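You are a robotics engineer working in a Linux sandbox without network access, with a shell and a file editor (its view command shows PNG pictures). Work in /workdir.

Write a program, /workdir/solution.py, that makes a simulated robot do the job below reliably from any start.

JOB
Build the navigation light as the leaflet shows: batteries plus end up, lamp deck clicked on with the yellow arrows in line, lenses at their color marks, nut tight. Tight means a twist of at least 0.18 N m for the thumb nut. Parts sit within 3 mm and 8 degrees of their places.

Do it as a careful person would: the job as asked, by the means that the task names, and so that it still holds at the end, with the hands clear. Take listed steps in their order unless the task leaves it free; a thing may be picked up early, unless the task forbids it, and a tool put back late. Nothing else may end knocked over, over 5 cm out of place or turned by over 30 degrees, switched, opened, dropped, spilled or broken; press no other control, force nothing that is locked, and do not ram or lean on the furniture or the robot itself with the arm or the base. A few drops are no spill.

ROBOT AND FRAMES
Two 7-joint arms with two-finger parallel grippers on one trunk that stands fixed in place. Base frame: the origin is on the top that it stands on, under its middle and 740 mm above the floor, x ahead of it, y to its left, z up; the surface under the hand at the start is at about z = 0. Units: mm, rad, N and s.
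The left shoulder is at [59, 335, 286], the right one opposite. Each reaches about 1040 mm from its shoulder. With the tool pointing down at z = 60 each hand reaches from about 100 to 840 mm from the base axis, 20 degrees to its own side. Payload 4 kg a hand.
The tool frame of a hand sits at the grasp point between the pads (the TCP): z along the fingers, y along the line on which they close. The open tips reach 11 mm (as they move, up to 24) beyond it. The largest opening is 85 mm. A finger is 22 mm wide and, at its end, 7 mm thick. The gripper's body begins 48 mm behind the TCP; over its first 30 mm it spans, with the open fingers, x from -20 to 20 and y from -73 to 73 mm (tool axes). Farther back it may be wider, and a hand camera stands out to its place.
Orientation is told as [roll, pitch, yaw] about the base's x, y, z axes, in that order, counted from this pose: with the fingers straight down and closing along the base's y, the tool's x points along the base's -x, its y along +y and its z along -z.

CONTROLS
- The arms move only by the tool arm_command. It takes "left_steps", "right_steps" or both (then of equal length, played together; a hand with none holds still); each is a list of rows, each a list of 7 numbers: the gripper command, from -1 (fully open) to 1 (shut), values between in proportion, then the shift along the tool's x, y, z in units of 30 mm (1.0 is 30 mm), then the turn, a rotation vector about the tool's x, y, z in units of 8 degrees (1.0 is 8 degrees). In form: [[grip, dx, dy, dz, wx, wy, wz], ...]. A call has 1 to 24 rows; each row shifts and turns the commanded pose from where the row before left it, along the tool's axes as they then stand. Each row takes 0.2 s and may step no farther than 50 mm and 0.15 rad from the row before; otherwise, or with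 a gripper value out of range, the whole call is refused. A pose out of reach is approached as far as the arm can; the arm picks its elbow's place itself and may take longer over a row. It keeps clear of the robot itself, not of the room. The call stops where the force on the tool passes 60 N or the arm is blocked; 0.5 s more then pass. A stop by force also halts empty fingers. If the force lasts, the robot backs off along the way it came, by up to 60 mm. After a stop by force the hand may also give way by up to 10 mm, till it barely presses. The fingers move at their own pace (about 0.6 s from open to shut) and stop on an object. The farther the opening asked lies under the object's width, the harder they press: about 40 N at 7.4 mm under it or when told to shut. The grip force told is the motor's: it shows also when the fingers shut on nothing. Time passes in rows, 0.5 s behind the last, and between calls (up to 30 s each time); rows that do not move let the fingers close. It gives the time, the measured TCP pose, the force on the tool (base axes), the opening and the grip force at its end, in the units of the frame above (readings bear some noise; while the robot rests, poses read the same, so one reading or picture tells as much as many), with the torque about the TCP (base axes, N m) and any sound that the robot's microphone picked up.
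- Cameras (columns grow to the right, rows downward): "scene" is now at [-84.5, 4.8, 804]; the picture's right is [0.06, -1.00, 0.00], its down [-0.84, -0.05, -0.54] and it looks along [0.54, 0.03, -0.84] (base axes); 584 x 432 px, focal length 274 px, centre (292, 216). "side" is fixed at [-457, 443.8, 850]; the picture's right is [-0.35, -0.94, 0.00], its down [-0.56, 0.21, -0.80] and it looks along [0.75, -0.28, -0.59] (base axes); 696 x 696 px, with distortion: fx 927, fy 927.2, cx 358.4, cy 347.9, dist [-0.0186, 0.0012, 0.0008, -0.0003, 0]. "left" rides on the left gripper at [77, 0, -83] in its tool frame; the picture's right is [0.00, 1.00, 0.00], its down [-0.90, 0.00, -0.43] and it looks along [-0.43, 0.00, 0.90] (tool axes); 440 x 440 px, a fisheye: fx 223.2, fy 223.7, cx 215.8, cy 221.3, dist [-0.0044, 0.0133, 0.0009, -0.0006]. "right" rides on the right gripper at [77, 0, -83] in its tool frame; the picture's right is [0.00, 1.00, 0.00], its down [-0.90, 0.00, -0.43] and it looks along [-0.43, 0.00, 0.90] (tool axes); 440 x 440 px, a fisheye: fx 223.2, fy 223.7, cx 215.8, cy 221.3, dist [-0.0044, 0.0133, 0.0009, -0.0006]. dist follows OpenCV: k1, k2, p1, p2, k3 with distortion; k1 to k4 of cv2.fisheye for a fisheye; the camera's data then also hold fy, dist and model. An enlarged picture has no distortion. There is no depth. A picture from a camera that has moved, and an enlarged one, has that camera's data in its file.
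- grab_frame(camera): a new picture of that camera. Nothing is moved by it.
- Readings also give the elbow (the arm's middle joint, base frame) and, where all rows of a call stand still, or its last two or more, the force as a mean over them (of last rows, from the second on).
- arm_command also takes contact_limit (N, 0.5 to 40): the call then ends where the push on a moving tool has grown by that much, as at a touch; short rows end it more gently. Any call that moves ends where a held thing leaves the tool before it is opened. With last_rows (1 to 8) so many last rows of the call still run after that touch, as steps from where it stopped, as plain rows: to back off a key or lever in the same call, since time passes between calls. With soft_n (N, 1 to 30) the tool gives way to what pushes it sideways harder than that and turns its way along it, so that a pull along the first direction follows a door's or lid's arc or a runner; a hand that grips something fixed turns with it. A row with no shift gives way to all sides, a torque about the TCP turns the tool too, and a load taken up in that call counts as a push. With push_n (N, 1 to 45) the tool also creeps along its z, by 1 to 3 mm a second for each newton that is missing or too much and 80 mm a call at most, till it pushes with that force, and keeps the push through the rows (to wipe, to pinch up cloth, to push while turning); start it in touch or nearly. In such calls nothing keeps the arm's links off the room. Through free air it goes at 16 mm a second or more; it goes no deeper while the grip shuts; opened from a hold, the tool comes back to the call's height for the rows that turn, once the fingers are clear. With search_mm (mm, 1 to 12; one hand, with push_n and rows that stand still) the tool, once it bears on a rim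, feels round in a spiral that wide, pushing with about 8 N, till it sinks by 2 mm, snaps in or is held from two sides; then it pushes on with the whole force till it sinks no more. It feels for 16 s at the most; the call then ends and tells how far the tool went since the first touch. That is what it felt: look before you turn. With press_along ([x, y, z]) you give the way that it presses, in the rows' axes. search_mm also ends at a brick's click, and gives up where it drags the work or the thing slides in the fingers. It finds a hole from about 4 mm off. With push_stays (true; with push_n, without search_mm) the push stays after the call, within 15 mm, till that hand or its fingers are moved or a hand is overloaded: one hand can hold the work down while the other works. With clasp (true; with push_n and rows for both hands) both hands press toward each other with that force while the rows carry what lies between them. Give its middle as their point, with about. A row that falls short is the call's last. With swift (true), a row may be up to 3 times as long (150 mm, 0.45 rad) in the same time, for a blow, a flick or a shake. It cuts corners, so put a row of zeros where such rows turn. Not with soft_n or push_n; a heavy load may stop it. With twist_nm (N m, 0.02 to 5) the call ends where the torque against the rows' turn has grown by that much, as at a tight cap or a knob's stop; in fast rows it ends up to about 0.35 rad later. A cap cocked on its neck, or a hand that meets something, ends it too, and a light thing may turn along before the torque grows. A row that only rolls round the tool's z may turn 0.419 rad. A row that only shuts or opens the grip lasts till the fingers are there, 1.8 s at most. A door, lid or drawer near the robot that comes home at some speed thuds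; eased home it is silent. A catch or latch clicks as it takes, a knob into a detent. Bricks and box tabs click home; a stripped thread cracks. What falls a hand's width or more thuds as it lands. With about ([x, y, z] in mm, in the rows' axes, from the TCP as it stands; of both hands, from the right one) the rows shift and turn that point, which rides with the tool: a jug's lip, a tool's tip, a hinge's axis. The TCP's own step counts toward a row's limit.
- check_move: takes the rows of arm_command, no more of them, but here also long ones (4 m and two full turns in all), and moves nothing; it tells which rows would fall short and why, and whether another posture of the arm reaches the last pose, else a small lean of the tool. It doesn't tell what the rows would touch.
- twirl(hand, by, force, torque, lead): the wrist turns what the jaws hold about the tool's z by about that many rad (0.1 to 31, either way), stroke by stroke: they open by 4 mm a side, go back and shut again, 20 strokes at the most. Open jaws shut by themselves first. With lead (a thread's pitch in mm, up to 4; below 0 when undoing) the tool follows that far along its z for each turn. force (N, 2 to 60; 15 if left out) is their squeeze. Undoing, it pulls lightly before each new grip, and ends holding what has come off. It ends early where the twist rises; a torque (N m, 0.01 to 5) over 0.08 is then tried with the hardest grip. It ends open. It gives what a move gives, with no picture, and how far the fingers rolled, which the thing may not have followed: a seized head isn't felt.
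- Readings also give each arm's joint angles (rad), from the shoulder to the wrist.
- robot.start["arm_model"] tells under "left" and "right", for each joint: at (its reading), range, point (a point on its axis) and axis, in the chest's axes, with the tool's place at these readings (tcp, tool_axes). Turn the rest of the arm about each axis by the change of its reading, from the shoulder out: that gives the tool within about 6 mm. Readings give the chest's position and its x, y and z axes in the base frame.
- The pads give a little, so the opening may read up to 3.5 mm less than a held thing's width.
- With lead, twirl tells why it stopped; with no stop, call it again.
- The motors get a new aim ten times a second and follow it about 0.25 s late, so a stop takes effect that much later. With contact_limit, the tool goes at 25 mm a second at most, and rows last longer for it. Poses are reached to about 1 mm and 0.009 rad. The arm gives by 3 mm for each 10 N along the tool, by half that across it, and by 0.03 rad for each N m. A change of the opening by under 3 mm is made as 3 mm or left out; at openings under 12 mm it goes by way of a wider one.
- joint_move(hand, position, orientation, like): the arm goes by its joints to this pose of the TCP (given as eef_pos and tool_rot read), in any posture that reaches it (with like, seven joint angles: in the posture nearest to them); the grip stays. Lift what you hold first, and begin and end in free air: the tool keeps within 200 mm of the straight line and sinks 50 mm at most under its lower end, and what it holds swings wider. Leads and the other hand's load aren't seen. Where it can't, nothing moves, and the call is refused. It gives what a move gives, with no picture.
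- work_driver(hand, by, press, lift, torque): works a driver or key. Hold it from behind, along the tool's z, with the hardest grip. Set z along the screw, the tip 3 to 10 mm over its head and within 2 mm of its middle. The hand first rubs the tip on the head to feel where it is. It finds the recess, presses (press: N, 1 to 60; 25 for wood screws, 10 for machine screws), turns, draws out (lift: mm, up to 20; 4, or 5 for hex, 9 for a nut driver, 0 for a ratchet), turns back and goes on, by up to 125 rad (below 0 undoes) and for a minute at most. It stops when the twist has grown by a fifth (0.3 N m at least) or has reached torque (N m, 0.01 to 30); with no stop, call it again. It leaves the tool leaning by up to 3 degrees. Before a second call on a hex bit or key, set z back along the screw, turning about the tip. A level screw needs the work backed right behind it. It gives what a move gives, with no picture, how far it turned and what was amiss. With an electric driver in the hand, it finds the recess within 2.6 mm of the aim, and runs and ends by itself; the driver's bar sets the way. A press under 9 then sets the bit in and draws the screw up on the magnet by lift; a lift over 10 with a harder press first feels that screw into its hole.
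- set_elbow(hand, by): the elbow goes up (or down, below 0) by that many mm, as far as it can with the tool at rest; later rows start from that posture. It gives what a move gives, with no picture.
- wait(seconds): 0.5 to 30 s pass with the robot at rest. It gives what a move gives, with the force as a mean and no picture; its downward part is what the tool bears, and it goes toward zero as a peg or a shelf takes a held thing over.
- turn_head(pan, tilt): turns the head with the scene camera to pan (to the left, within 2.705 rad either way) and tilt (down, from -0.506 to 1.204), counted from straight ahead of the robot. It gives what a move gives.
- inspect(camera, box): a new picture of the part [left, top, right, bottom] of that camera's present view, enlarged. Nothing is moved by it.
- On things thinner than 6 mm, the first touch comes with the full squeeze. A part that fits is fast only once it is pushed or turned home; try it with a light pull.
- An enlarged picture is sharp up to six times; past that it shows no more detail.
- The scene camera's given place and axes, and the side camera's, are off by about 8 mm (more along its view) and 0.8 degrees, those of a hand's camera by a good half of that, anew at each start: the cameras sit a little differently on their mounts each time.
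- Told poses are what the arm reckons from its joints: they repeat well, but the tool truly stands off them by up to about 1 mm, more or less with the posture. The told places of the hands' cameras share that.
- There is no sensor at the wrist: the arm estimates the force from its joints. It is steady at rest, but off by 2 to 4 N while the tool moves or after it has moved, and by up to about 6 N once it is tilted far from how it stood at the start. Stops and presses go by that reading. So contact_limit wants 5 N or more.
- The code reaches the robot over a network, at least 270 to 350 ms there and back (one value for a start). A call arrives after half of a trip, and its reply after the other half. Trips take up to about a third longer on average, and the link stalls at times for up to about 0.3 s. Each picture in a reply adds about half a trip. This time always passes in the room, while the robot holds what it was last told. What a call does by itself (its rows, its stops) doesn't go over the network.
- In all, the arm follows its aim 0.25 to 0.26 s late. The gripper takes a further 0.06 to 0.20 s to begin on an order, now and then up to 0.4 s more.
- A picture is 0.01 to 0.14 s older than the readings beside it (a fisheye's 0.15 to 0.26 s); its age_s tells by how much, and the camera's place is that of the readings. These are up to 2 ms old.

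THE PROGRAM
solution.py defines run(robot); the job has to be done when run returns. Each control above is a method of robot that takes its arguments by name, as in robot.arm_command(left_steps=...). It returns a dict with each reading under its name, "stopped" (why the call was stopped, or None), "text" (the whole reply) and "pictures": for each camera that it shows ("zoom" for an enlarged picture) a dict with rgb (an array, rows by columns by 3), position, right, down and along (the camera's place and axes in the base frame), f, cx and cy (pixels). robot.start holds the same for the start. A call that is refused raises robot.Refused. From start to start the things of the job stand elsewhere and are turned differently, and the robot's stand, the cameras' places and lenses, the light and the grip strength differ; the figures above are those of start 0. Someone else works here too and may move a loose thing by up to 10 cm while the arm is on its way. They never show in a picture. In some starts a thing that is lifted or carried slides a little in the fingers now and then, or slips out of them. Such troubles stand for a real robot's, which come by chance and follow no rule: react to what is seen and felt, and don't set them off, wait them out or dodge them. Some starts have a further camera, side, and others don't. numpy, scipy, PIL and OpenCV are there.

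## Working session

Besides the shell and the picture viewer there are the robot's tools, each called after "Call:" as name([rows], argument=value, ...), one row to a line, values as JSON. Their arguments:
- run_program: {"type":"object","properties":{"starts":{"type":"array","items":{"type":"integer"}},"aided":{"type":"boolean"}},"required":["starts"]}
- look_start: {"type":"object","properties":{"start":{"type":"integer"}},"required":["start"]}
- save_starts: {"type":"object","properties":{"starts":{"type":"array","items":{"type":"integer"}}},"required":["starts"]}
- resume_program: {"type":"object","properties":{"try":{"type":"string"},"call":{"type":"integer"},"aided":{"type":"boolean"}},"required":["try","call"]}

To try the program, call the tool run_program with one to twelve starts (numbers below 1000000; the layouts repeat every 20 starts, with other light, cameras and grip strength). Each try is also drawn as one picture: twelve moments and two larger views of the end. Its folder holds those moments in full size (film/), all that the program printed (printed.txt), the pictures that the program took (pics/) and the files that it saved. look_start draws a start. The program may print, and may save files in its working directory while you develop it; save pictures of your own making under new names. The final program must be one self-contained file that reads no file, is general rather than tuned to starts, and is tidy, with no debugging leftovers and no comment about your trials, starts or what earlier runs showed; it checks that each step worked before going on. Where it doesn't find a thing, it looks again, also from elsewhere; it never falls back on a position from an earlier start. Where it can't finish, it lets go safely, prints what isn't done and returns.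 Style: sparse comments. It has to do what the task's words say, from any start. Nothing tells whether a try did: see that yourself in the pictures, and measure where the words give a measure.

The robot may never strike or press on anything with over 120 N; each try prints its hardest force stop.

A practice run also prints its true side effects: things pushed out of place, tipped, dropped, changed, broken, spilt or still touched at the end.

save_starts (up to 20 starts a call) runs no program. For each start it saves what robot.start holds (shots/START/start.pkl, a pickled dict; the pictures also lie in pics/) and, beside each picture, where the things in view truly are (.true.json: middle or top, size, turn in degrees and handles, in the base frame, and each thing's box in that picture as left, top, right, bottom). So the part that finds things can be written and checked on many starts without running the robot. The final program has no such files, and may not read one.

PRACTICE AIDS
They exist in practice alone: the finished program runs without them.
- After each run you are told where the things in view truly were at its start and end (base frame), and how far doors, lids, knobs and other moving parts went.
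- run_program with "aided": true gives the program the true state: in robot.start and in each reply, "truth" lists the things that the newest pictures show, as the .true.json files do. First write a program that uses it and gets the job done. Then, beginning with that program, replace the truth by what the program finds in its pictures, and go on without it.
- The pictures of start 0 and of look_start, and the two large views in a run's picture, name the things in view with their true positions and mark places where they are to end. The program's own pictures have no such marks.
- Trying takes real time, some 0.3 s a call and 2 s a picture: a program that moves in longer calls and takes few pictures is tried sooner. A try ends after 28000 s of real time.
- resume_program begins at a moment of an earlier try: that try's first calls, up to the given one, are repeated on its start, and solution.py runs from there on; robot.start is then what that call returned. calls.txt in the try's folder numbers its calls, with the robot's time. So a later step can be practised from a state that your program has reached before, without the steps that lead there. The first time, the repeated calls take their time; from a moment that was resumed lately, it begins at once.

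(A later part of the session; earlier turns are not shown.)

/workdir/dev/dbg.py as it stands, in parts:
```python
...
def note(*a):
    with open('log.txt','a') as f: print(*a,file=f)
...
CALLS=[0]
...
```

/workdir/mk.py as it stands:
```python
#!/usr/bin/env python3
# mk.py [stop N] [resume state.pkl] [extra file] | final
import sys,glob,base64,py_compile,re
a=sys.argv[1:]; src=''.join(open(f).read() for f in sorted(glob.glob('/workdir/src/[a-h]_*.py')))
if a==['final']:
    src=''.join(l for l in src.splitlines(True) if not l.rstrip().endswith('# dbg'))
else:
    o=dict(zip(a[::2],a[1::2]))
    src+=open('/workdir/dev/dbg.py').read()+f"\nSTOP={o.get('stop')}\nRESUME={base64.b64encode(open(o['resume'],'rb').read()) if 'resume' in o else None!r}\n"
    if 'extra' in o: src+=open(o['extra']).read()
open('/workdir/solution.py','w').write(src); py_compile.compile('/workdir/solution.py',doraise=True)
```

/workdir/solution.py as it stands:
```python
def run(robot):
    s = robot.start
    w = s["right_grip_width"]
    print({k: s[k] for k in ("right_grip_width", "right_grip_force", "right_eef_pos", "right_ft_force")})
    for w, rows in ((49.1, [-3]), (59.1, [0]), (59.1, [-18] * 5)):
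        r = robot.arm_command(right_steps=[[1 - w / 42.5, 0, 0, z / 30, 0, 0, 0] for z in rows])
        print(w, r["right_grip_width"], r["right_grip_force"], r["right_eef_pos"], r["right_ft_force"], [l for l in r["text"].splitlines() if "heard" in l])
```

Call:
resume_program(try="049_start154", call=196)

```text
start 154: the program ran to its end; ended at 390 s after 3 calls; force stops 0; side effects: none; picture: runs/051_start154/film.png
truly, at the start (base frame, mm): light base middle [216.0, 106.0, 22.0], turned 6.0 degrees; battery middle [419.0, 378.0, 25.0], turned 84.0 degrees; battery middle [165.0, 8.0, 25.0], turned -118.0 degrees; battery middle [296.0, 82.0, 25.0], turned -90.0 degrees; battery middle [190.0, 272.0, 25.0], turned 87.0 degrees; seal ring middle [128.0, 238.0, 4.0], turned -171.0 degrees; lamp ring middle [463.0, -104.0, 10.0], turned -176.0 degrees; lens segment middle [196.0, 498.0, 18.0], turned 161.0 degrees; lens segment middle [291.0, 385.0, 18.0], turned 136.0 degrees; lens segment middle [388.0, 175.0, 18.0], turned -23.0 degrees; lid middle [47.0, -133.0, 8.0], turned 171.0 degrees; lamp deck middle [323.0, -44.0, 32.0], turned 102.0 degrees; thumb nut middle [206.0, -135.0, 8.0], turned 127.0 degrees; navigation light leaflet middle [551.0, 140.0, 133.0], turned -93.0 degrees; cell block middle [320.0, 268.0, 9.0], turned -90.0 degrees
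truly, at the end (base frame, mm): light base middle [213.0, 105.0, 22.0], turned 9.0 degrees; battery middle [224.0, 97.0, 43.0], turned -51.0 degrees; battery middle [221.0, 117.0, 43.0], turned -103.0 degrees; battery middle [204.0, 95.0, 43.0], turned -135.0 degrees; battery middle [201.0, 113.0, 43.0], turned -149.0 degrees; seal ring middle [213.0, 104.0, 28.0], turned -175.0 degrees; lamp ring middle [463.0, -104.0, 10.0], turned -176.0 degrees; lens segment middle [196.0, 498.0, 18.0], turned 161.0 degrees; lens segment middle [291.0, 385.0, 18.0], turned 136.0 degrees; lens segment middle [388.0, 175.0, 18.0], turned -23.0 degrees; lid middle [47.0, -133.0, 8.0], turned 171.0 degrees; lamp deck middle [323.0, -44.0, 32.0], turned 102.0 degrees; thumb nut middle [206.0, -135.0, 8.0], turned 127.0 degrees; cell block middle [320.0, 268.0, 9.0], turned -90.0 degrees; navigation light leaflet middle [551.0, 140.0, 133.0], turned -93.0 degrees
{'right_grip_width': 49.7, 'right_grip_force': 19.2, 'right_eef_pos': [212.9, 104.8, 58.5], 'right_ft_force': [-2.8, -1.6, 8.4]}
49.1 49.7 0.8 [213.1, 104.3, 55.8] [-2.1, -2.6, -1.2] []
59.1 59.7 0.0 [213.1, 104.3, 55.7] [-1.7, -2.4, -1.6] []
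59.1 59.7 0.1 [214.0, 104.5, 146.7] [-1.5, -0.4, -2.5] []
```

```bash
cd /workdir; ./mk.py final; cp solution.py dev/solution_final.py; grep -c "dbg\|note(\|CALLS" solution.py; sed -n '/def press_seal/,/def fit_seal/p' solution.py | tail -13
```

```text
0
                               0.0, opening, [self.base])[:1]:
            tool = tools[plan.index]
            self.start(plan)
            self.grip(hand, opening)
            if self.hover(hand, shift(z=72) @ tool, 0.45):
                if not self.glide(hand, shift(z=level - 72) @ self.aim[hand], step=3, contact_limit=6):
                    self.glide(hand, shift(*3 * (level > 40) * frame[:3, 0]) @ self.aim[hand], step=0.6, push_n=10)
                    self.push(hand, 12)
            self.glide(hand, shift(z=3) @ self.pose(hand))
            self.grip(hand, opening + 10)
            self.glide(hand, shift(z=115) @ tool, step=18)

    def fit_seal(self, part, goal):
```

Call:
run_program(starts=[174,162,164,166,167,168,169,170,171,172,173,176])

```text
start 174: the program ran to its end; ended at 965 s after 443 calls; force stops 0; side effects: none; picture: runs/052_start174/film.png
truly, at the start (base frame, mm): light base middle [216.0, 106.0, 22.0], turned 6.0 degrees; battery middle [419.0, 378.0, 25.0], turned 84.0 degrees; battery middle [165.0, 8.0, 25.0], turned -118.0 degrees; battery middle [296.0, 82.0, 25.0], turned -90.0 degrees; battery middle [190.0, 272.0, 25.0], turned 87.0 degrees; seal ring middle [128.0, 238.0, 4.0], turned -171.0 degrees; lamp ring middle [463.0, -104.0, 10.0], turned -176.0 degrees; lens segment middle [196.0, 498.0, 18.0], turned 161.0 degrees; lens segment middle [291.0, 385.0, 18.0], turned 136.0 degrees; lens segment middle [388.0, 175.0, 18.0], turned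 -23.0 degrees; lid middle [47.0, -133.0, 8.0], turned 171.0 degrees; lamp deck middle [323.0, -44.0, 32.0], turned 102.0 degrees; thumb nut middle [206.0, -135.0, 8.0], turned 127.0 degrees; navigation light leaflet middle [551.0, 140.0, 133.0], turned -93.0 degrees; cell block middle [320.0, 268.0, 9.0], turned -90.0 degrees
truly, at the end (base frame, mm): light base middle [218.0, 106.0, 22.0], turned -3.0 degrees; battery middle [227.0, 95.0, 43.0], turned -43.0 degrees; battery middle [228.0, 115.0, 43.0], turned -115.0 degrees; battery middle [207.0, 97.0, 43.0], turned -147.0 degrees; battery middle [208.0, 117.0, 43.0], turned -160.0 degrees; seal ring middle [218.0, 106.0, 28.0], turned -178.0 degrees; lamp ring middle [218.0, 106.0, 90.0], turned -171.0 degrees; lens segment middle [201.0, 119.0, 92.0], turned 145.0 degrees; lens segment middle [235.0, 118.0, 92.0], turned 32.0 degrees; lens segment middle [217.0, 87.0, 92.0], turned -93.0 degrees; lid middle [218.0, 106.0, 116.0], turned 178.0 degrees; lamp deck middle [218.0, 106.0, 84.0], turned -2.0 degrees; thumb nut middle [218.0, 106.0, 131.0], turned 87.0 degrees

start 162: the program ran to its end; ended at 878 s after 431 calls; force stops 0; side effects: none; picture: runs/052_start162/film.png
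truly, at the start (base frame, mm): light base middle [284.0, 115.0, 22.0], turned -40.0 degrees; battery middle [272.0, 216.0, 25.0], turned -79.0 degrees; battery middle [544.0, 392.0, 25.0], turned -130.0 degrees; battery middle [360.0, -2.0, 25.0], turned -171.0 degrees; battery middle [255.0, -87.0, 25.0], turned 13.0 degrees; seal ring middle [444.0, -13.0, 4.0], turned 73.0 degrees; lamp ring middle [296.0, -11.0, 10.0], turned -86.0 degrees; lens segment middle [496.0, 73.0, 18.0], turned 127.0 degrees; lens segment middle [530.0, 223.0, 18.0], turned 37.0 degrees; lens segment middle [490.0, 291.0, 18.0], turned -69.0 degrees; lid middle [285.0, -175.0, 8.0], turned 19.0 degrees; lamp deck middle [167.0, -182.0, 32.0], turned -36.0 degrees; thumb nut middle [426.0, -258.0, 8.0], turned -48.0 degrees; cell block middle [420.0, 168.0, 9.0], turned -90.0 degrees; navigation light leaflet middle [651.0, -92.0, 133.0], turned -92.0 degrees
truly, at the end (base frame, mm): light base middle [282.0, 115.0, 22.0], turned -45.0 degrees; battery middle [283.0, 128.0, 43.0], turned -109.0 degrees; battery middle [269.0, 114.0, 43.0], turned 133.0 degrees; battery middle [283.0, 101.0, 43.0], turned -162.0 degrees; battery middle [296.0, 115.0, 43.0], turned -46.0 degrees; seal ring middle [282.0, 115.0, 28.0], turned 104.0 degrees; lamp ring middle [282.0, 115.0, 90.0], turned -76.0 degrees; lens segment middle [279.0, 136.0, 92.0], turned 98.0 degrees; lens segment middle [303.0, 110.0, 92.0], turned -12.0 degrees; lens segment middle [268.0, 102.0, 92.0], turned -137.0 degrees; lid middle [282.0, 115.0, 116.0], turned 39.0 degrees; lamp deck middle [282.0, 115.0, 84.0], turned -45.0 degrees; thumb nut middle [282.0, 115.0, 131.0], turned -121.0 degrees
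Setback: the lamp deck slipped out of the hand.

start 164: the program ran to its end; ended at 866 s after 409 calls; force stops 0; side effects: none; picture: runs/052_start164/film.png
truly, at the start (base frame, mm): light base middle [340.0, 55.0, 22.0], turned 86.0 degrees; battery middle [307.0, 413.0, 25.0], turned 79.0 degrees; battery middle [299.0, -45.0, 25.0], turned -102.0 degrees; battery middle [212.0, 102.0, 25.0], turned 0.0 degrees; battery middle [280.0, 344.0, 25.0], turned 154.0 degrees; seal ring middle [280.0, 248.0, 4.0], turned -101.0 degrees; lamp ring middle [249.0, 24.0, 10.0], turned 172.0 degrees; lens segment middle [418.0, 350.0, 18.0], turned -30.0 degrees; lens segment middle [205.0, 321.0, 18.0], turned 39.0 degrees; lens segment middle [137.0, 177.0, 18.0], turned 118.0 degrees; lid middle [320.0, -268.0, 8.0], turned 70.0 degrees; lamp deck middle [199.0, -94.0, 32.0], turned -140.0 degrees; thumb nut middle [390.0, -152.0, 8.0], turned 98.0 degrees; navigation light leaflet middle [599.0, 165.0, 133.0], turned -90.0 degrees; cell block middle [370.0, 218.0, 9.0], turned -90.0 degrees
truly, at the end (base frame, mm): light base middle [351.0, 59.0, 22.0], turned 69.0 degrees; battery middle [356.0, 47.0, 43.0], turned -26.0 degrees; battery middle [363.0, 65.0, 43.0], turned -159.0 degrees; battery middle [339.0, 53.0, 43.0], turned -36.0 degrees; battery middle [345.0, 71.0, 43.0], turned 8.0 degrees; seal ring middle [350.0, 59.0, 28.0], turned -146.0 degrees; lamp ring middle [351.0, 59.0, 90.0], turned 133.0 degrees; lens segment middle [334.0, 47.0, 92.0], turned -145.0 degrees; lens segment middle [347.0, 80.0, 92.0], turned 103.0 degrees; lens segment middle [368.0, 53.0, 92.0], turned -22.0 degrees; lid middle [351.0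, 59.0, 116.0], turned 26.0 degrees; lamp deck middle [351.0, 59.0, 84.0], turned 70.0 degrees; thumb nut middle [351.0, 59.0, 131.0], turned -11.0 degrees

start 166: the program ran to its end; ended at 940 s after 419 calls; force stops 0; side effects: none; picture: runs/052_start166/film.png
truly, at the start (base frame, mm): light base middle [337.0, -116.0, 22.0], turned 80.0 degrees; battery middle [492.0, -126.0, 25.0], turned -110.0 degrees; battery middle [492.0, 174.0, 25.0], turned -9.0 degrees; battery middle [315.0, 155.0, 25.0], turned -99.0 degrees; battery middle [318.0, -237.0, 25.0], turned -126.0 degrees; seal ring middle [243.0, 77.0, 4.0], turned 8.0 degrees; lamp ring middle [141.0, -248.0, 10.0], turned -175.0 degrees; lens segment middle [227.0, 243.0, 18.0], turned 62.0 degrees; lens segment middle [465.0, 39.0, 18.0], turned -80.0 degrees; lens segment middle [95.0, 249.0, 18.0], turned -54.0 degrees; lid middle [416.0, -348.0, 8.0], turned -177.0 degrees; lamp deck middle [144.0, -160.0, 32.0], turned 158.0 degrees; thumb nut middle [232.0, -382.0, 8.0], turned 70.0 degrees; navigation light leaflet middle [625.0, -91.0, 133.0], turned -89.0 degrees; cell block middle [370.0, 118.0, 9.0], turned -90.0 degrees
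truly, at the end (base frame, mm): light base middle [329.0, -111.0, 22.0], turned 59.0 degrees; battery middle [333.0, -124.0, 43.0], turned -66.0 degrees; battery middle [316.0, -114.0, 43.0], turned -35.0 degrees; battery middle [343.0, -107.0, 43.0], turned 96.0 degrees; battery middle [326.0, -97.0, 43.0], turned -102.0 degrees; seal ring middle [330.0, -111.0, 28.0], turned -20.0 degrees; lamp ring middle [329.0, -111.0, 90.0], turned -166.0 degrees; lens segment middle [311.0, -120.0, 92.0], turned -155.0 degrees; lens segment middle [328.0, -90.0, 92.0], turned 94.0 degrees; lens segment middle [346.0, -121.0, 92.0], turned -32.0 degrees; lid middle [329.0, -111.0, 116.0], turned -110.0 degrees; lamp deck middle [329.0, -111.0, 84.0], turned 60.0 degrees; thumb nut middle [329.0, -111.0, 131.0], turned -41.0 degrees

start 167: the program ran to its end; ended at 929 s after 431 calls; force stops 0; side effects: none; picture: runs/052_start167/film.png
truly, at the start (base frame, mm): light base middle [317.0, 42.0, 22.0], turned 87.0 degrees; battery middle [364.0, 434.0, 25.0], turned -17.0 degrees; battery middle [434.0, 20.0, 25.0], turned 26.0 degrees; battery middle [483.0, 344.0, 25.0], turned 12.0 degrees; battery middle [194.0, 89.0, 25.0], turned 107.0 degrees; seal ring middle [222.0, 216.0, 4.0], turned -58.0 degrees; lamp ring middle [276.0, -334.0, 10.0], turned 146.0 degrees; lens segment middle [221.0, 29.0, 18.0], turned 52.0 degrees; lens segment middle [455.0, 134.0, 18.0], turned 59.0 degrees; lens segment middle [93.0, 110.0, 18.0], turned 160.0 degrees; lid middle [297.0, -88.0, 8.0], turned 33.0 degrees; lamp deck middle [147.0, -67.0, 32.0], turned -45.0 degrees; thumb nut middle [374.0, -196.0, 8.0], turned -86.0 degrees; cell block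 middle [370.0, 218.0, 9.0], turned -90.0 degrees; navigation light leaflet middle [601.0, 26.0, 133.0], turned -90.0 degrees
truly, at the end (base frame, mm): light base middle [319.0, 42.0, 22.0], turned 78.0 degrees; battery middle [327.0, 31.0, 43.0], turned -34.0 degrees; battery middle [308.0, 34.0, 43.0], turned -1.0 degrees; battery middle [312.0, 53.0, 43.0], turned 176.0 degrees; battery middle [331.0, 49.0, 43.0], turned 81.0 degrees; seal ring middle [319.0, 43.0, 28.0], turned -87.0 degrees; lamp ring middle [319.0, 42.0, 90.0], turned -145.0 degrees; lens segment middle [303.0, 28.0, 92.0], turned -136.0 degrees; lens segment middle [312.0, 62.0, 92.0], turned 112.0 degrees; lens segment middle [338.0, 38.0, 92.0], turned -15.0 degrees; lid middle [319.0, 42.0, 116.0], turned 59.0 degrees; lamp deck middle [319.0, 42.0, 84.0], turned 78.0 degrees; thumb nut middle [319.0, 42.0, 131.0], turned -146.0 degrees
Setback: the fingers missed the seal ring.

start 168: the program ran to its end; ended at 874 s after 412 calls; force stops 0; side effects: none; picture: runs/052_start168/film.png
truly, at the start (base frame, mm): light base middle [340.0, -183.0, 22.0], turned 167.0 degrees; battery middle [458.0, -71.0, 25.0], turned -93.0 degrees; battery middle [311.0, 160.0, 25.0], turned 106.0 degrees; battery middle [374.0, -80.0, 25.0], turned 18.0 degrees; battery middle [249.0, -11.0, 25.0], turned -105.0 degrees; seal ring middle [186.0, 234.0, 4.0], turned -7.0 degrees; lamp ring middle [430.0, -237.0, 10.0], turned -179.0 degrees; lens segment middle [212.0, -67.0, 18.0], turned 85.0 degrees; lens segment middle [147.0, -8.0, 18.0], turned -107.0 degrees; lens segment middle [292.0, 69.0, 18.0], turned 14.0 degrees; lid middle [433.0, -309.0, 8.0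], turned -89.0 degrees; lamp deck middle [184.0, -186.0, 32.0], turned 164.0 degrees; thumb nut middle [307.0, -368.0, 8.0], turned 140.0 degrees; navigation light leaflet middle [624.0, -24.0, 133.0], turned -91.0 degrees; cell block middle [370.0, 68.0, 9.0], turned -90.0 degrees
truly, at the end (base frame, mm): light base middle [340.0, -174.0, 22.0], turned 146.0 degrees; battery middle [343.0, -187.0, 43.0], turned -91.0 degrees; battery middle [327.0, -177.0, 43.0], turned 57.0 degrees; battery middle [338.0, -160.0, 43.0], turned 40.0 degrees; battery middle [354.0, -171.0, 43.0], turned 87.0 degrees; seal ring middle [341.0, -175.0, 28.0], turned -108.0 degrees; lamp ring middle [341.0, -174.0, 90.0], turned 178.0 degrees; lens segment middle [349.0, -194.0, 92.0], turned -67.0 degrees; lens segment middle [320.0, -174.0, 92.0], turned -179.0 degrees; lens segment middle [351.0, -158.0, 92.0], turned 57.0 degrees; lid middle [341.0, -174.0, 116.0], turned -53.0 degrees; lamp deck middle [341.0, -174.0, 84.0], turned 147.0 degrees; thumb nut middle [341.0, -174.0, 131.0], turned -25.0 degrees
Setback: the fingers missed the lid.

start 169: the program ran to its end; ended at 967 s after 466 calls; force stops 0; side effects: none; picture: runs/052_start169/film.png
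truly, at the start (base frame, mm): light base middle [379.0, 75.0, 22.0], turned 91.0 degrees; battery middle [335.0, 155.0, 25.0], turned -97.0 degrees; battery middle [463.0, 159.0, 25.0], turned 157.0 degrees; battery middle [194.0, 458.0, 25.0], turned 136.0 degrees; battery middle [490.0, -49.0, 25.0], turned -95.0 degrees; seal ring middle [336.0, -76.0, 4.0], turned 98.0 degrees; lamp ring middle [435.0, -35.0, 10.0], turned -23.0 degrees; lens segment middle [289.0, 386.0, 18.0], turned 51.0 degrees; lens segment middle [283.0, 251.0, 18.0], turned -123.0 degrees; lens segment middle [446.0, 488.0, 18.0], turned -1.0 degrees; lid middle [437.0, -119.0, 8.0], turned -76.0 degrees; lamp deck middle [220.0, 28.0, 32.0], turned -134.0 degrees; thumb nut middle [515.0, -162.0, 8.0], turned -99.0 degrees; cell block middle [420.0, 268.0, 9.0], turned -90.0 degrees; navigation light leaflet middle [627.0, 166.0, 133.0], turned -87.0 degrees
truly, at the end (base frame, mm): light base middle [379.0, 76.0, 22.0], turned 82.0 degrees; battery middle [372.0, 86.0, 43.0], turned -50.0 degrees; battery middle [388.0, 65.0, 43.0], turned 143.0 degrees; battery middle [369.0, 67.0, 43.0], turned 152.0 degrees; battery middle [390.0, 84.0, 43.0], turned -39.0 degrees; seal ring middle [380.0, 75.0, 28.0], turned 96.0 degrees; lamp ring middle [380.0, 76.0, 90.0], turned -32.0 degrees; lens segment middle [366.0, 60.0, 92.0], turned -132.0 degrees; lens segment middle [371.0, 95.0, 92.0], turned 116.0 degrees; lens segment middle [399.0, 72.0, 92.0], turned -10.0 degrees; lid middle [380.0, 76.0, 116.0], turned -87.0 degrees; lamp deck middle [379.0, 76.0, 84.0], turned 83.0 degrees; thumb nut middle [379.0, 76.0, 131.0], turned -146.0 degrees

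start 170: the program ran to its end; ended at 6 s after 3 calls; force stops 0; side effects: none; picture: runs/052_start170/film.png
truly, at the start (base frame, mm): light base middle [264.0, -151.0, 22.0], turned -68.0 degrees; battery middle [407.0, 444.0, 25.0], turned 7.0 degrees; battery middle [299.0, 286.0, 25.0], turned -149.0 degrees; battery middle [385.0, -11.0, 25.0], turned -89.0 degrees; battery middle [435.0, 97.0, 25.0], turned -23.0 degrees; seal ring middle [224.0, 286.0, 4.0], turned 152.0 degrees; lamp ring middle [323.0, 196.0, 10.0], turned -115.0 degrees; lens segment middle [370.0, 135.0, 18.0], turned 51.0 degrees; lens segment middle [479.0, 191.0, 18.0], turned -164.0 degrees; lens segment middle [334.0, 446.0, 18.0], turned 131.0 degrees; lid middle [488.0, 17.0, 8.0], turned -29.0 degrees; lamp deck middle [251.0, 29.0, 32.0], turned -96.0 degrees; thumb nut middle [393.0, 27.0, 8.0], turned 98.0 degrees; cell block middle [420.0, 268.0, 9.0], turned -90.0 degrees; navigation light leaflet middle [661.0, 63.0, 133.0], turned -88.0 degrees
truly, at the end (base frame, mm): light base middle [264.0, -151.0, 22.0], turned -68.0 degrees; battery middle [407.0, 444.0, 25.0], turned 7.0 degrees; battery middle [299.0, 286.0, 25.0], turned -149.0 degrees; battery middle [385.0, -11.0, 25.0], turned -89.0 degrees; battery middle [435.0, 97.0, 25.0], turned -23.0 degrees; seal ring middle [224.0, 286.0, 4.0], turned 152.0 degrees; lamp ring middle [323.0, 196.0, 10.0], turned -115.0 degrees; lens segment middle [370.0, 135.0, 18.0], turned 51.0 degrees; lens segment middle [479.0, 191.0, 18.0], turned -164.0 degrees; lens segment middle [334.0, 446.0, 18.0], turned 131.0 degrees; lid middle [488.0, 17.0, 8.0], turned -29.0 degrees; lamp deck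 middle [251.0, 29.0, 32.0], turned -96.0 degrees; thumb nut middle [393.0, 27.0, 8.0], turned 98.0 degrees; cell block middle [420.0, 268.0, 9.0], turned -90.0 degrees; navigation light leaflet middle [661.0, 63.0, 133.0], turned -88.0 degrees
Not built in: battery, battery, battery, battery, seal ring, lamp deck, lamp ring, white lens, green lens, red lens, lid, thumb nut. Why: the left arm finds no clear way.
The left arm stays where it is: the left arm finds no clear way.

start 171: the program ran to its end; ended at 847 s after 426 calls; force stops 0; side effects: none; picture: runs/052_start171/film.png
truly, at the start (base frame, mm): light base middle [332.0, -7.0, 22.0], turned -63.0 degrees; battery middle [234.0, 137.0, 25.0], turned -172.0 degrees; battery middle [229.0, 12.0, 25.0], turned 112.0 degrees; battery middle [188.0, 181.0, 25.0], turned -49.0 degrees; battery middle [336.0, -109.0, 25.0], turned 163.0 degrees; seal ring middle [486.0, 329.0, 4.0], turned 65.0 degrees; lamp ring middle [401.0, -103.0, 10.0], turned -21.0 degrees; lens segment middle [407.0, 249.0, 18.0], turned 45.0 degrees; lens segment middle [144.0, -24.0, 18.0], turned -109.0 degrees; lens segment middle [160.0, 306.0, 18.0], turned 108.0 degrees; lid middle [260.0, -135.0, 8.0], turned 47.0 degrees; lamp deck middle [123.0, -134.0, 32.0], turned -37.0 degrees; thumb nut middle [253.0, -293.0, 8.0], turned 160.0 degrees; navigation light leaflet middle [553.0, 18.0, 133.0], turned -87.0 degrees; cell block middle [320.0, 168.0, 9.0], turned -90.0 degrees
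truly, at the end (base frame, mm): light base middle [333.0, -6.0, 22.0], turned -62.0 degrees; battery middle [320.0, -2.0, 43.0], turned -89.0 degrees; battery middle [337.0, 8.0, 43.0], turned 105.0 degrees; battery middle [346.0, -10.0, 43.0], turned -45.0 degrees; battery middle [329.0, -19.0, 43.0], turned 156.0 degrees; seal ring middle [333.0, -6.0, 28.0], turned 17.0 degrees; lamp ring middle [333.0, -6.0, 90.0], turned -13.0 degrees; lens segment middle [335.0, 15.0, 92.0], turned 84.0 degrees; lens segment middle [352.0, -17.0, 92.0], turned -29.0 degrees; lens segment middle [316.0, -15.0, 92.0], turned -153.0 degrees; lid middle [333.0, -6.0, 116.0], turned 32.0 degrees; lamp deck middle [333.0, -6.0, 84.0], turned -61.0 degrees; thumb nut middle [333.0, -6.0, 131.0], turned 111.0 degrees

start 172: the program ran to its end; ended at 973 s after 438 calls; force stops 0; side effects: none; picture: runs/052_start172/film.png
truly, at the start (base frame, mm): light base middle [275.0, -317.0, 22.0], turned -99.0 degrees; battery middle [359.0, 73.0, 25.0], turned 162.0 degrees; battery middle [412.0, 27.0, 25.0], turned -90.0 degrees; battery middle [473.0, 170.0, 25.0], turned 106.0 degrees; battery middle [450.0, -77.0, 25.0], turned 87.0 degrees; seal ring middle [594.0, 345.0, 4.0], turned 95.0 degrees; lamp ring middle [275.0, 59.0, 10.0], turned -19.0 degrees; lens segment middle [489.0, -68.0, 18.0], turned 150.0 degrees; lens segment middle [188.0, 113.0, 18.0], turned -67.0 degrees; lens segment middle [317.0, 276.0, 18.0], turned -179.0 degrees; lid middle [351.0, -42.0, 8.0], turned -154.0 degrees; lamp deck middle [311.0, -160.0, 32.0], turned 151.0 degrees; thumb nut middle [403.0, -271.0, 8.0], turned 174.0 degrees; navigation light leaflet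 middle [631.0, -64.0, 133.0], turned -90.0 degrees; cell block middle [420.0, 168.0, 9.0], turned -90.0 degrees
truly, at the end (base frame, mm): light base middle [272.0, -318.0, 22.0], turned -112.0 degrees; battery middle [259.0, -324.0, 43.0], turned 45.0 degrees; battery middle [277.0, -330.0, 43.0], turned -117.0 degrees; battery middle [284.0, -312.0, 43.0], turned 88.0 degrees; battery middle [267.0, -305.0, 43.0], turned -1.0 degrees; seal ring middle [271.0, -317.0, 28.0], turned -45.0 degrees; lamp ring middle [272.0, -318.0, 90.0], turned -42.0 degrees; lens segment middle [289.0, -306.0, 92.0], turned 34.0 degrees; lens segment middle [275.0, -339.0, 92.0], turned -79.0 degrees; lens segment middle [253.0, -311.0, 92.0], turned 159.0 degrees; lid middle [271.0, -318.0, 116.0], turned 139.0 degrees; lamp deck middle [272.0, -318.0, 84.0], turned -112.0 degrees; thumb nut middle [272.0, -318.0, 131.0], turned 82.0 degrees
Setback: the lamp deck slipped out of the hand.
Setback: the green lens slipped out of the hand.

start 173: the program ran to its end; ended at 829 s after 395 calls; force stops 0; side effects: none; picture: runs/052_start173/film.png
truly, at the start (base frame, mm): light base middle [329.0, -84.0, 22.0], turned 178.0 degrees; battery middle [73.0, 100.0, 25.0], turned 40.0 degrees; battery middle [434.0, -52.0, 25.0], turned -48.0 degrees; battery middle [268.0, -193.0, 25.0], turned -151.0 degrees; battery middle [291.0, 5.0, 25.0], turned -80.0 degrees; seal ring middle [291.0, 112.0, 4.0], turned 72.0 degrees; lamp ring middle [364.0, -237.0, 10.0], turned 152.0 degrees; lens segment middle [239.0, -23.0, 18.0], turned 51.0 degrees; lens segment middle [206.0, 36.0, 18.0], turned 138.0 degrees; lens segment middle [180.0, 198.0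, 18.0], turned -151.0 degrees; lid middle [295.0, -279.0, 8.0], turned 160.0 degrees; lamp deck middle [179.0, -175.0, 32.0], turned 107.0 degrees; thumb nut middle [433.0, -244.0, 8.0], turned -150.0 degrees; navigation light leaflet middle [599.0, 38.0, 133.0], turned -81.0 degrees; cell block middle [370.0, 118.0, 9.0], turned -90.0 degrees
truly, at the end (base frame, mm): light base middle [328.0, -85.0, 22.0], turned -178.0 degrees; battery middle [319.0, -95.0, 43.0], turned -114.0 degrees; battery middle [338.0, -94.0, 43.0], turned -31.0 degrees; battery middle [337.0, -75.0, 43.0], turned -125.0 degrees; battery middle [318.0, -75.0, 43.0], turned -23.0 degrees; seal ring middle [327.0, -85.0, 28.0], turned 25.0 degrees; lamp ring middle [328.0, -84.0, 90.0], turned -177.0 degrees; lens segment middle [345.0, -96.0, 92.0], turned -33.0 degrees; lens segment middle [310.0, -96.0, 92.0], turned -144.0 degrees; lens segment middle [327.0, -65.0, 92.0], turned 92.0 degrees; lid middle [328.0, -84.0, 116.0], turned -170.0 degrees; lamp deck middle [328.0, -85.0, 84.0], turned -178.0 degrees; thumb nut middle [328.0, -85.0, 131.0], turned 136.0 degrees

start 176: the program ran to its end; ended at 880 s after 419 calls; force stops 0; side effects: none; picture: runs/052_start176/film.png
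truly, at the start (base frame, mm): light base middle [364.0, -65.0, 22.0], turned -174.0 degrees; battery middle [369.0, 118.0, 25.0], turned -160.0 degrees; battery middle [103.0, -104.0, 25.0], turned 13.0 degrees; battery middle [168.0, 217.0, 25.0], turned 69.0 degrees; battery middle [399.0, 164.0, 25.0], turned 154.0 degrees; seal ring middle [195.0, 83.0, 4.0], turned -21.0 degrees; lamp ring middle [250.0, -366.0, 10.0], turned 83.0 degrees; lens segment middle [386.0, 295.0, 18.0], turned 131.0 degrees; lens segment middle [236.0, 166.0, 18.0], turned 155.0 degrees; lens segment middle [335.0, 357.0, 18.0], turned 126.0 degrees; lid middle [94.0, -211.0, 8.0], turned -170.0 degrees; lamp deck middle [226.0, -102.0, 32.0], turned 177.0 degrees; thumb nut middle [295.0, -209.0, 8.0], turned -19.0 degrees; navigation light leaflet middle [565.0, 23.0, 133.0], turned -95.0 degrees; cell block middle [320.0, 168.0, 9.0], turned -90.0 degrees
truly, at the end (base frame, mm): light base middle [361.0, -64.0, 22.0], turned -174.0 degrees; battery middle [352.0, -75.0, 43.0], turned 170.0 degrees; battery middle [351.0, -56.0, 43.0], turned -85.0 degrees; battery middle [373.0, -72.0, 43.0], turned 10.0 degrees; battery middle [371.0, -53.0, 43.0], turned 105.0 degrees; seal ring middle [361.0, -64.0, 28.0], turned -47.0 degrees; lamp ring middle [361.0, -63.0, 90.0], turned 61.0 degrees; lens segment middle [380.0, -73.0, 92.0], turned -28.0 degrees; lens segment middle [345.0, -77.0, 92.0], turned -140.0 degrees; lens segment middle [360.0, -44.0, 92.0], turned 95.0 degrees; lid middle [361.0, -63.0, 116.0], turned -156.0 degrees; lamp deck middle [361.0, -64.0, 84.0], turned -174.0 degrees; thumb nut middle [361.0, -64.0, 131.0], turned -81.0 degrees
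```

Call:
save_starts(starts=[170,1001,1002,1003,1004,1005,1006,1007,1008,1009,1010,1011,1012,1013,1014,1015,1016,1017,1018,1019])

```text
shots/170: start.pkl, pics/000_scene.true.json, pics/000_right.true.json, pics/000_left.true.json, pics/000_side.true.json
shots/1001: start.pkl, pics/000_scene.true.json, pics/000_right.true.json, pics/000_left.true.json, pics/000_side.true.json
shots/1002: start.pkl, pics/000_scene.true.json, pics/000_right.true.json, pics/000_left.true.json, pics/000_side.true.json
shots/1003: start.pkl, pics/000_scene.true.json, pics/000_right.true.json, pics/000_left.true.json, pics/000_side.true.json
shots/1004: start.pkl, pics/000_scene.true.json, pics/000_right.true.json, pics/000_left.true.json, pics/000_side.true.json
shots/1005: start.pkl, pics/000_scene.true.json, pics/000_right.true.json, pics/000_left.true.json, pics/000_side.true.json
shots/1006: start.pkl, pics/000_scene.true.json, pics/000_right.true.json, pics/000_left.true.json, pics/000_side.true.json
shots/1007: start.pkl, pics/000_scene.true.json, pics/000_right.true.json, pics/000_left.true.json, pics/000_side.true.json
shots/1008: start.pkl, pics/000_scene.true.json, pics/000_right.true.json, pics/000_left.true.json, pics/000_side.true.json
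shots/1009: start.pkl, pics/000_scene.true.json, pics/000_right.true.json, pics/000_left.true.json, pics/000_side.true.json
shots/1010: start.pkl, pics/000_scene.true.json, pics/000_right.true.json, pics/000_left.true.json, pics/000_side.true.json
shots/1011: start.pkl, pics/000_scene.true.json, pics/000_right.true.json, pics/000_left.true.json, pics/000_side.true.json
shots/1012: start.pkl, pics/000_scene.true.json, pics/000_right.true.json, pics/000_left.true.json, pics/000_side.true.json
shots/1013: start.pkl, pics/000_scene.true.json, pics/000_right.true.json, pics/000_left.true.json, pics/000_side.true.json
shots/1014: start.pkl, pics/000_scene.true.json, pics/000_right.true.json, pics/000_left.true.json, pics/000_side.true.json
shots/1015: start.pkl, pics/000_scene.true.json, pics/000_right.true.json, pics/000_left.true.json, pics/000_side.true.json
shots/1016: start.pkl, pics/000_scene.true.json, pics/000_right.true.json, pics/000_left.true.json, pics/000_side.true.json
shots/1017: start.pkl, pics/000_scene.true.json, pics/000_right.true.json, pics/000_left.true.json, pics/000_side.true.json
shots/1018: start.pkl, pics/000_scene.true.json, pics/000_right.true.json, pics/000_left.true.json, pics/000_side.true.json
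shots/1019: start.pkl, pics/000_scene.true.json, pics/000_right.true.json, pics/000_left.true.json, pics/000_side.true.json
```

```bash
cd /workdir; cat runs/052_start170/calls.txt; ls shots | tr '\n' ' '
```

```text
1 1.5 s arm_command
2 3.0 s arm_command
3 6.1 s joint_move
0 1 10 1001 1002 1003 1004 1005 1006 1007 1008 1009 1010 1011 1012 1013 1014 1015 1016 1017 1018 1019 11 12 13 14 15 16 17 170 18 19 2 3 4 5 6 7 8 9 
```

```bash
cd /workdir; ls; cmp solution.py dev/solution_final.py; cat dev/off.py; cat src/e_rig.py
```

```text
__pycache__
dev
m.png
m2.png
mk.py
mk.sh
mont.py
pics
runs
shots
solution.py
src
src_old1
src_old2
start0
import sys,glob,pickle,time
src=''.join(open(f).read() for f in sorted(glob.glob('/workdir/src/[a-h]_*.py')))
src=''.join(l for l in src.splitlines(True) if not l.rstrip().endswith('# dbg'))
exec(compile(src,'/workdir/dev/_all.py','exec')); open('/workdir/dev/_all.py','w').write(src)
warnings.simplefilter('ignore')
np.set_printoptions(precision=2,suppress=True,linewidth=170)
def P4(T): return 'None' if T is None else '(%.1f %.1f %.1f|y%.1f t%.1f)'%(*T[:3,3],heading(T[:3,0])/DEG,tilt(T)/DEG)
BY={s.name:s for s in SHAPES}
class R: pass
def offline(run,view,state):
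    st=pickle.load(open(f'/workdir/runs/{run}/state_{state:03d}.pkl','rb')); d=pickle.load(open(glob.glob(f'/workdir/runs/{run}/v{view:03d}_*.pkl')[0],'rb'))
    r=R(); r.start=pickle.load(open('/workdir/shots/0/start.pkl','rb')); r.start['arm_model']=st['model']
    job=Job(r); job.parts=[]
    for n,pose,ex,h in d['parts']:
        p=Part(BY[n]); p.pose,p.exact=pose,ex; job.parts.append(p)
        if n=='base': job.base=p
    job.built=[(BY[n],s) for n,s in d['built']]
    if job.built: job.base.shape=BASE.joined(job.built)
    job.room.low,job.room.high,job.room.leaflet=st['room']
    for h in HANDS: job.state[h+'_joint angles']=PARK.copy()
    return job

# ---------------------------------------------------------------- moving and looking

PARK = np.array([0, -0.1, 0, 1.15, 0, 1.3, 0])
LENS = shift(77, 0, -83) @ turn(y=-0.445) @ turn(z=np.pi / 2)


class Plan:
    def __init__(self, hand, index, cost, postures):
        self.hand, self.index, self.cost, self.postures = hand, index, cost, postures


class Rig:
    """The robot: its readings, its cameras and moves that keep clear of the room and the parts."""

    def __init__(self, robot):
        self.robot = robot
        self.state = dict(robot.start)
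        chest = np.array(self.state["chest position"])
        self.arms = {hand: Arm(self.state["arm_model"][hand], chest) for hand in HANDS}
        self.room = Room()
        self.parts = []
        self.aim = {hand: self.pose(hand) for hand in HANDS}
        self.opening = {hand: 85.0 for hand in HANDS}
        self.frames = dict(robot.start["pictures"])
        self.mounts = {camera: np.eye(4) for camera in HANDS + ("scene",)}
        self.tints = {}
        self.heard = []
        self.unreached = {hand: [] for hand in HANDS}

    def call(self, control, **arguments):
        try:
            reply = getattr(self.robot, control)(**arguments)
        except self.robot.Refused as refusal:
            note("REFUSED", control, refusal)  # dbg
            raise Refusal(f"{control} was refused: {refusal}")
        self.state.update(reply)
        self.heard += [line for line in reply["text"].splitlines() if line.startswith("heard")]
        note_call(self, control, arguments, reply)  # dbg
        for part in filter(None, map(self.held, HANDS)):
            before, part.pose = part.middle, self.pose(part.hand) @ part.in_hand
            if self.width(part.hand) < 1.5 or "left the tool" in (reply.get("stopped") or ""):
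                self.aim[part.hand] = self.pose(part.hand)
                part.lose(part.middle + np.clip(before - part.middle, -70, 70))
                raise Setback(f"the {part.name} slipped out of the hand")
        return reply

    def pose(self, hand):
        pose = shift(*self.state[hand + "_eef_pos"])
        pose[:3, :3] = Rotation.from_euler("xyz", self.state[hand + "_tool_rot"]).as_matrix()
        return pose @ DOWN

    def joints(self, hand):
        return np.array(self.state[hand + "_joint angles"])

    def width(self, hand):
        return self.state[hand + "_grip_width"]

    def held(self, hand):
        return next((part for part in self.parts if part.hand == hand), None)

    def rows(self, hand, rows, **options):
        """Plays rows of (shift, turn) in the tool's axes."""
        grip = float(np.clip(1 - self.opening[hand] / 42.5, -1, 1))
        steps = [[grip, *(row[:3] / 30).tolist(), *(row[3:] / (8 * DEG)).tolist()] for row in np.array(rows, float)]
        for first in range(0, len(steps), 24):
            reply = self.call("arm_command", **{hand + "_steps": steps[first:first + 24]}, **options)
            if reply["stopped"]:
                break
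        for row in np.array(rows, float):
            self.aim[hand] = self.aim[hand] @ shift(*row[:3]) @ turn(*row[3:])
        distance, angle = difference(self.aim[hand], self.pose(hand))
        if reply["stopped"] or "push_n" in options or distance > 4 or angle > 0.04:
            self.aim[hand] = self.pose(hand)
        return reply

    def glide(self, hand, goal, step=30.0, **options):
        """Moves in a straight line; tells whether nothing stopped it."""
        rest = inverse(self.aim[hand]) @ goal
        spin = Rotation.from_matrix(rest[:3, :3]).as_rotvec()
        count = int(max(np.linalg.norm(rest[:3, 3]) / step, np.linalg.norm(spin) / 0.1)) + 1
        rows = [np.r_[rest[:3, 3] / count @ turn(*spin * i / count)[:3, :3], spin / count] for i in range(count)]
        return not self.rows(hand, rows, **options)["stopped"]

    def grip(self, hand, opening):
        self.opening[hand] = opening
        self.rows(hand, [np.zeros(6)])
        return self.width(hand)

    def roll(self, hand, angle, step=0.4, **options):
        """Turns the tool about its own axis; tells whether nothing stopped it."""
        count = int(abs(angle) / step) + 1
        return not self.rows(hand, [(0, 0, 0, 0, 0, angle / count)] * count, **options)["stopped"]

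    def body(self, hand, opening=None):
        part = self.held(hand)
        if opening is None:
            opening = self.width(hand)
        if part is None:
            return hand_balls(opening)
        return np.vstack([hand_balls(opening), part.shape.placed_balls(part.in_hand)])

    def gap(self, hand, q, body, skip=(), other=None):
        """The clearance of each posture. The other arm is taken as it stands, or as given."""
        centres, radii = self.arms[hand].balls(q, body)
        far = OTHER[hand]
        far_q = self.joints(far) if other is None else other
        far_centres, far_radii = self.arms[far].balls(far_q[None], hand_balls(self.width(far)))
        fixed = np.vstack([self.room.trunk, self.arms[far].column, np.c_[far_centres[0], far_radii]])
        column = self.arms[hand].column
        gaps = [ball_gap(centres, radii, fixed[:, :3], fixed[:, 3]),
                ball_gap(centres[:, 14:], radii[14:], column[:, :3], column[:, 3]),
                ball_gap(centres[:, 21:], radii[21:], centres[:, :8], radii[:8]),
                self.room.gap(centres[:, 2:], radii[2:]) - 5,
                ((centres[..., 2] - radii) * np.where(radii > 12, 2, 30))[:, :16 + len(hand_balls(0))].min(1)]
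        things = [part.balls for part in self.parts if part.pose is not None and not part.hand and part not in skip]
        if things:
            things = np.vstack(things)
            gaps.append(2 * ball_gap(centres[:, 14:], radii[14:], things[:, :3], things[:, 3]))
        return np.min(gaps, axis=0)

    def plans(self, hand, tracks, costs=0.0, opening=None, skip=()):
        """Rates tracks, which are equally long lists of tool poses; gives the feasible ones, the best first."""
        arm, tracks = self.arms[hand], np.array(tracks)
        costs = np.broadcast_to(costs, len(tracks))
        body = self.body(hand, opening)
        other = self.joints(OTHER[hand]) if self.held(OTHER[hand]) else PARK
        found = []
        for swivel in (0.0, 0.7, -0.7):
            extra = costs + 1.5 * abs(swivel)
            index = np.flatnonzero(extra < min([plan.cost for plan in found], default=np.inf))
            q, postures, worst = None, np.zeros(tracks.shape[:2] + (7,)), np.zeros(len(tracks))
            for k in reversed(range(tracks.shape[1])):
                if len(index) == 0:
                    break
                before = arm.seed(tracks[index, k], swivel) if q is None else q
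                after, slack = arm.solve(tracks[index, k], before)
                good = slack > 0.04
                if q is not None:
                    good &= np.abs(after - before).max(1) < 2
                index, q, slack = index[good], after[good], slack[good]
                gap = np.concatenate([self.gap(hand, q[i:i + 64], body, skip, other) for i in range(0, len(q), 64)] or [[]])
                postures[index, k] = q
                worst[index] = np.maximum(worst[index], 2 * np.maximum(1 - slack / 0.25, 0) ** 2
                                          + 3 * np.maximum(1 - gap / 30, 0) ** 2)
                index, q = index[gap > 0], q[gap > 0]
            for i in index:
                way = 0.2 * np.abs(postures[i, 0] - self.joints(hand)).max()
                failures = sum(np.abs(postures[i, 0] - posture).max() < 0.25 for posture in self.unreached[hand])
                found.append(Plan(hand, i, extra[i] + worst[i] + way + 6 * failures, postures[i]))
        return sorted(found, key=lambda plan: plan.cost)

    def passable(self, hand, start, end):
        q = start + np.linspace(0, 1, int(np.abs(end - start).max() / 0.04) + 3)[:, None] * (end - start)
        tcp = self.arms[hand].chain(q)[2][:, :3, 3]
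        line = tcp[-1] - tcp[0]
        along = np.clip((tcp - tcp[0]) @ line / max(line @ line, 1), 0, 1)
        if np.linalg.norm(tcp - tcp[0] - along[:, None] * line, axis=1).max() > 170:
            return False
        lower_end = tcp[[0, -1], 2].min()
        if tcp[:, 2].min() < lower_end - (12 if lower_end < 220 else 35):
            return False
        gap = self.gap(hand, q, self.body(hand))
        away = np.linalg.norm(tcp[:, None] - tcp[[0, -1]], axis=2)
        return bool(np.all(gap >= np.minimum(20, (gap[[0, -1]] - 3 + 0.1 * away).min(1))))

    def route(self, hand, goal, refused):
        """Postures that lead to the goal, leaving out the legs that were refused."""
        def free(a, b):
            return all(np.abs(np.r_[a, b] - leg).max() > 0.2 for leg in refused) and self.passable(hand, a, b)

        arm, start = self.arms[hand], self.joints(hand)
        if free(start, goal):
            return [goal]
        stops = []
        for q in (start, goal, (start + goal) / 2):
            pose = arm.chain(q[None])[2][0]
            moved = np.array([shift(x, y, z) @ pose for x, y in ((0, 0), (70, 0), (-70, 0), (0, 70), (0, -70))
                              for z in (0, 60, 140, 260) if x or y or z])
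            raised, slack = arm.solve(moved, np.tile(q, (len(moved), 1)))
            stops += list(raised[slack > 0.04])
            stops += [np.r_[swing, PARK[1:6], q[6]] for swing in (0, q[0] / 2, q[0])]
        stops = np.array(stops)
        nodes = np.vstack([start, goal, stops[self.gap(hand, stops, self.body(hand)) > 8]])
        length = np.abs(nodes[:, None] - nodes).max(2) + 0.4
        checked = set()
        for _ in range(400):
            cost, after = length[:, 1].copy(), np.ones(len(nodes), int)
            cost[1] = 0
            for _ in range(4):
                after, cost = np.argmin(length + cost, 1), (length + cost).min(1)
                cost[1] = 0
            if not np.isfinite(cost[0]):
                break
            path = [0]
            while path[-1] != 1 and len(path) < 8:
                path.append(after[path[-1]])
            for a, b in zip(path, path[1:]):
                if (a, b) not in checked and not free(nodes[a], nodes[b]):
                    length[a, b] = length[b, a] = np.inf
                    break
                checked.add((a, b))
            else:
                return list(nodes[path[1:]])
        raise Refusal(f"the {hand} arm finds no clear way")

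    def travel(self, hand, goal, refused=()):
        """Goes to a posture by the joints. A long leg that is refused is taken in halves, a short one is got round."""
        stops, halved = self.route(hand, goal, refused), 0
        while stops:
            pose = self.arms[hand].chain(stops[0][None])[2][0]
            angles = Rotation.from_matrix((pose @ DOWN)[:3, :3]).as_euler("xyz")
            try:
                reply = self.call("joint_move", hand=hand, position=pose[:3, 3].tolist(), orientation=angles.tolist(),
                                  like=stops[0].tolist())
            except Refusal:
                if np.abs(stops[0] - self.joints(hand)).max() > 0.8 and halved < 6:
                    stops.insert(0, (stops[0] + self.joints(hand)) / 2)
                    halved += 1
                    continue
                if len(refused) == 4:
                    raise
                return self.travel(hand, goal, (*refused, np.r_[self.joints(hand), stops[0]]))
            stops.pop(0)
            self.aim[hand] = self.pose(hand)
            if reply["stopped"] or difference(pose, self.pose(hand))[0] > 10:
                raise Refusal(f"the {hand} arm was stopped on its way")

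    def park(self, hand):
        now = self.joints(hand)
        if np.abs(now - PARK)[:6].max() > 0.15:
            self.travel(hand, np.r_[PARK[:6], np.clip(now[6], -2.0, 2.0)])

    def start(self, plan):
        """Goes to the first pose of a plan, with the other arm out of the way unless it is at work."""
        if not self.held(OTHER[plan.hand]):
            self.park(OTHER[plan.hand])
        try:
            self.travel(plan.hand, plan.postures[0])
        except Refusal:
            self.unreached[plan.hand].append(plan.postures[0])
            raise

    def picture(self, camera, centre, reach):
        """An enlarged picture of what lies within reach of centre."""
        frame = self.frames[camera]
        height, width = frame["rgb"].shape[:2]
        told = camera_pose(frame) if camera == "scene" else self.pose(camera) @ LENS
        x, y, z = apply(inverse(told @ self.mounts[camera]), centre)
        distance = np.linalg.norm([x, y, z])
        scale = 1 / z if camera == "scene" else np.arctan2(np.hypot(x, y), z) / max(np.hypot(x, y), 1e-6)
        half = np.clip(frame["f"] * np.arctan(reach / distance), height / 12 + 1, 0.26 * height)
        half = np.array([half * width / height, half])
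        middle = np.clip(frame["f"] * scale * np.array([x, y]) + (frame["cx"], frame["cy"]), half, (width, height) - half)
        reply = self.call("inspect", camera=camera, box=[int(v) for v in np.r_[middle - half, middle + half]])
        return self.view(camera, reply["pictures"]["zoom"])

    def view(self, camera, frame):
        if camera not in self.tints:
            self.tints[camera] = table_tint(frame["rgb"])
        bodies = [(TRUNK, np.eye(4)), (SHOULDERS, np.eye(4))]
        if self.room.leaflet is not None:
            bodies.append((LEAFLET, self.room.leaflet @ turn(x=np.pi / 2)))
        if camera in HANDS:
            bodies.append((finger_solids(self.width(camera)), self.pose(camera)))
        view = View(frame, self.mounts[camera], self.tints[camera], bodies)  # dbg
        view.camera = camera  # dbg
        view.tag = f"{CALLS[0]:03d}_{camera}"  # dbg
        keep(self, view, frame)  # dbg
        return view  # dbg
        return View(frame, self.mounts[camera], self.tints[camera], bodies)
```

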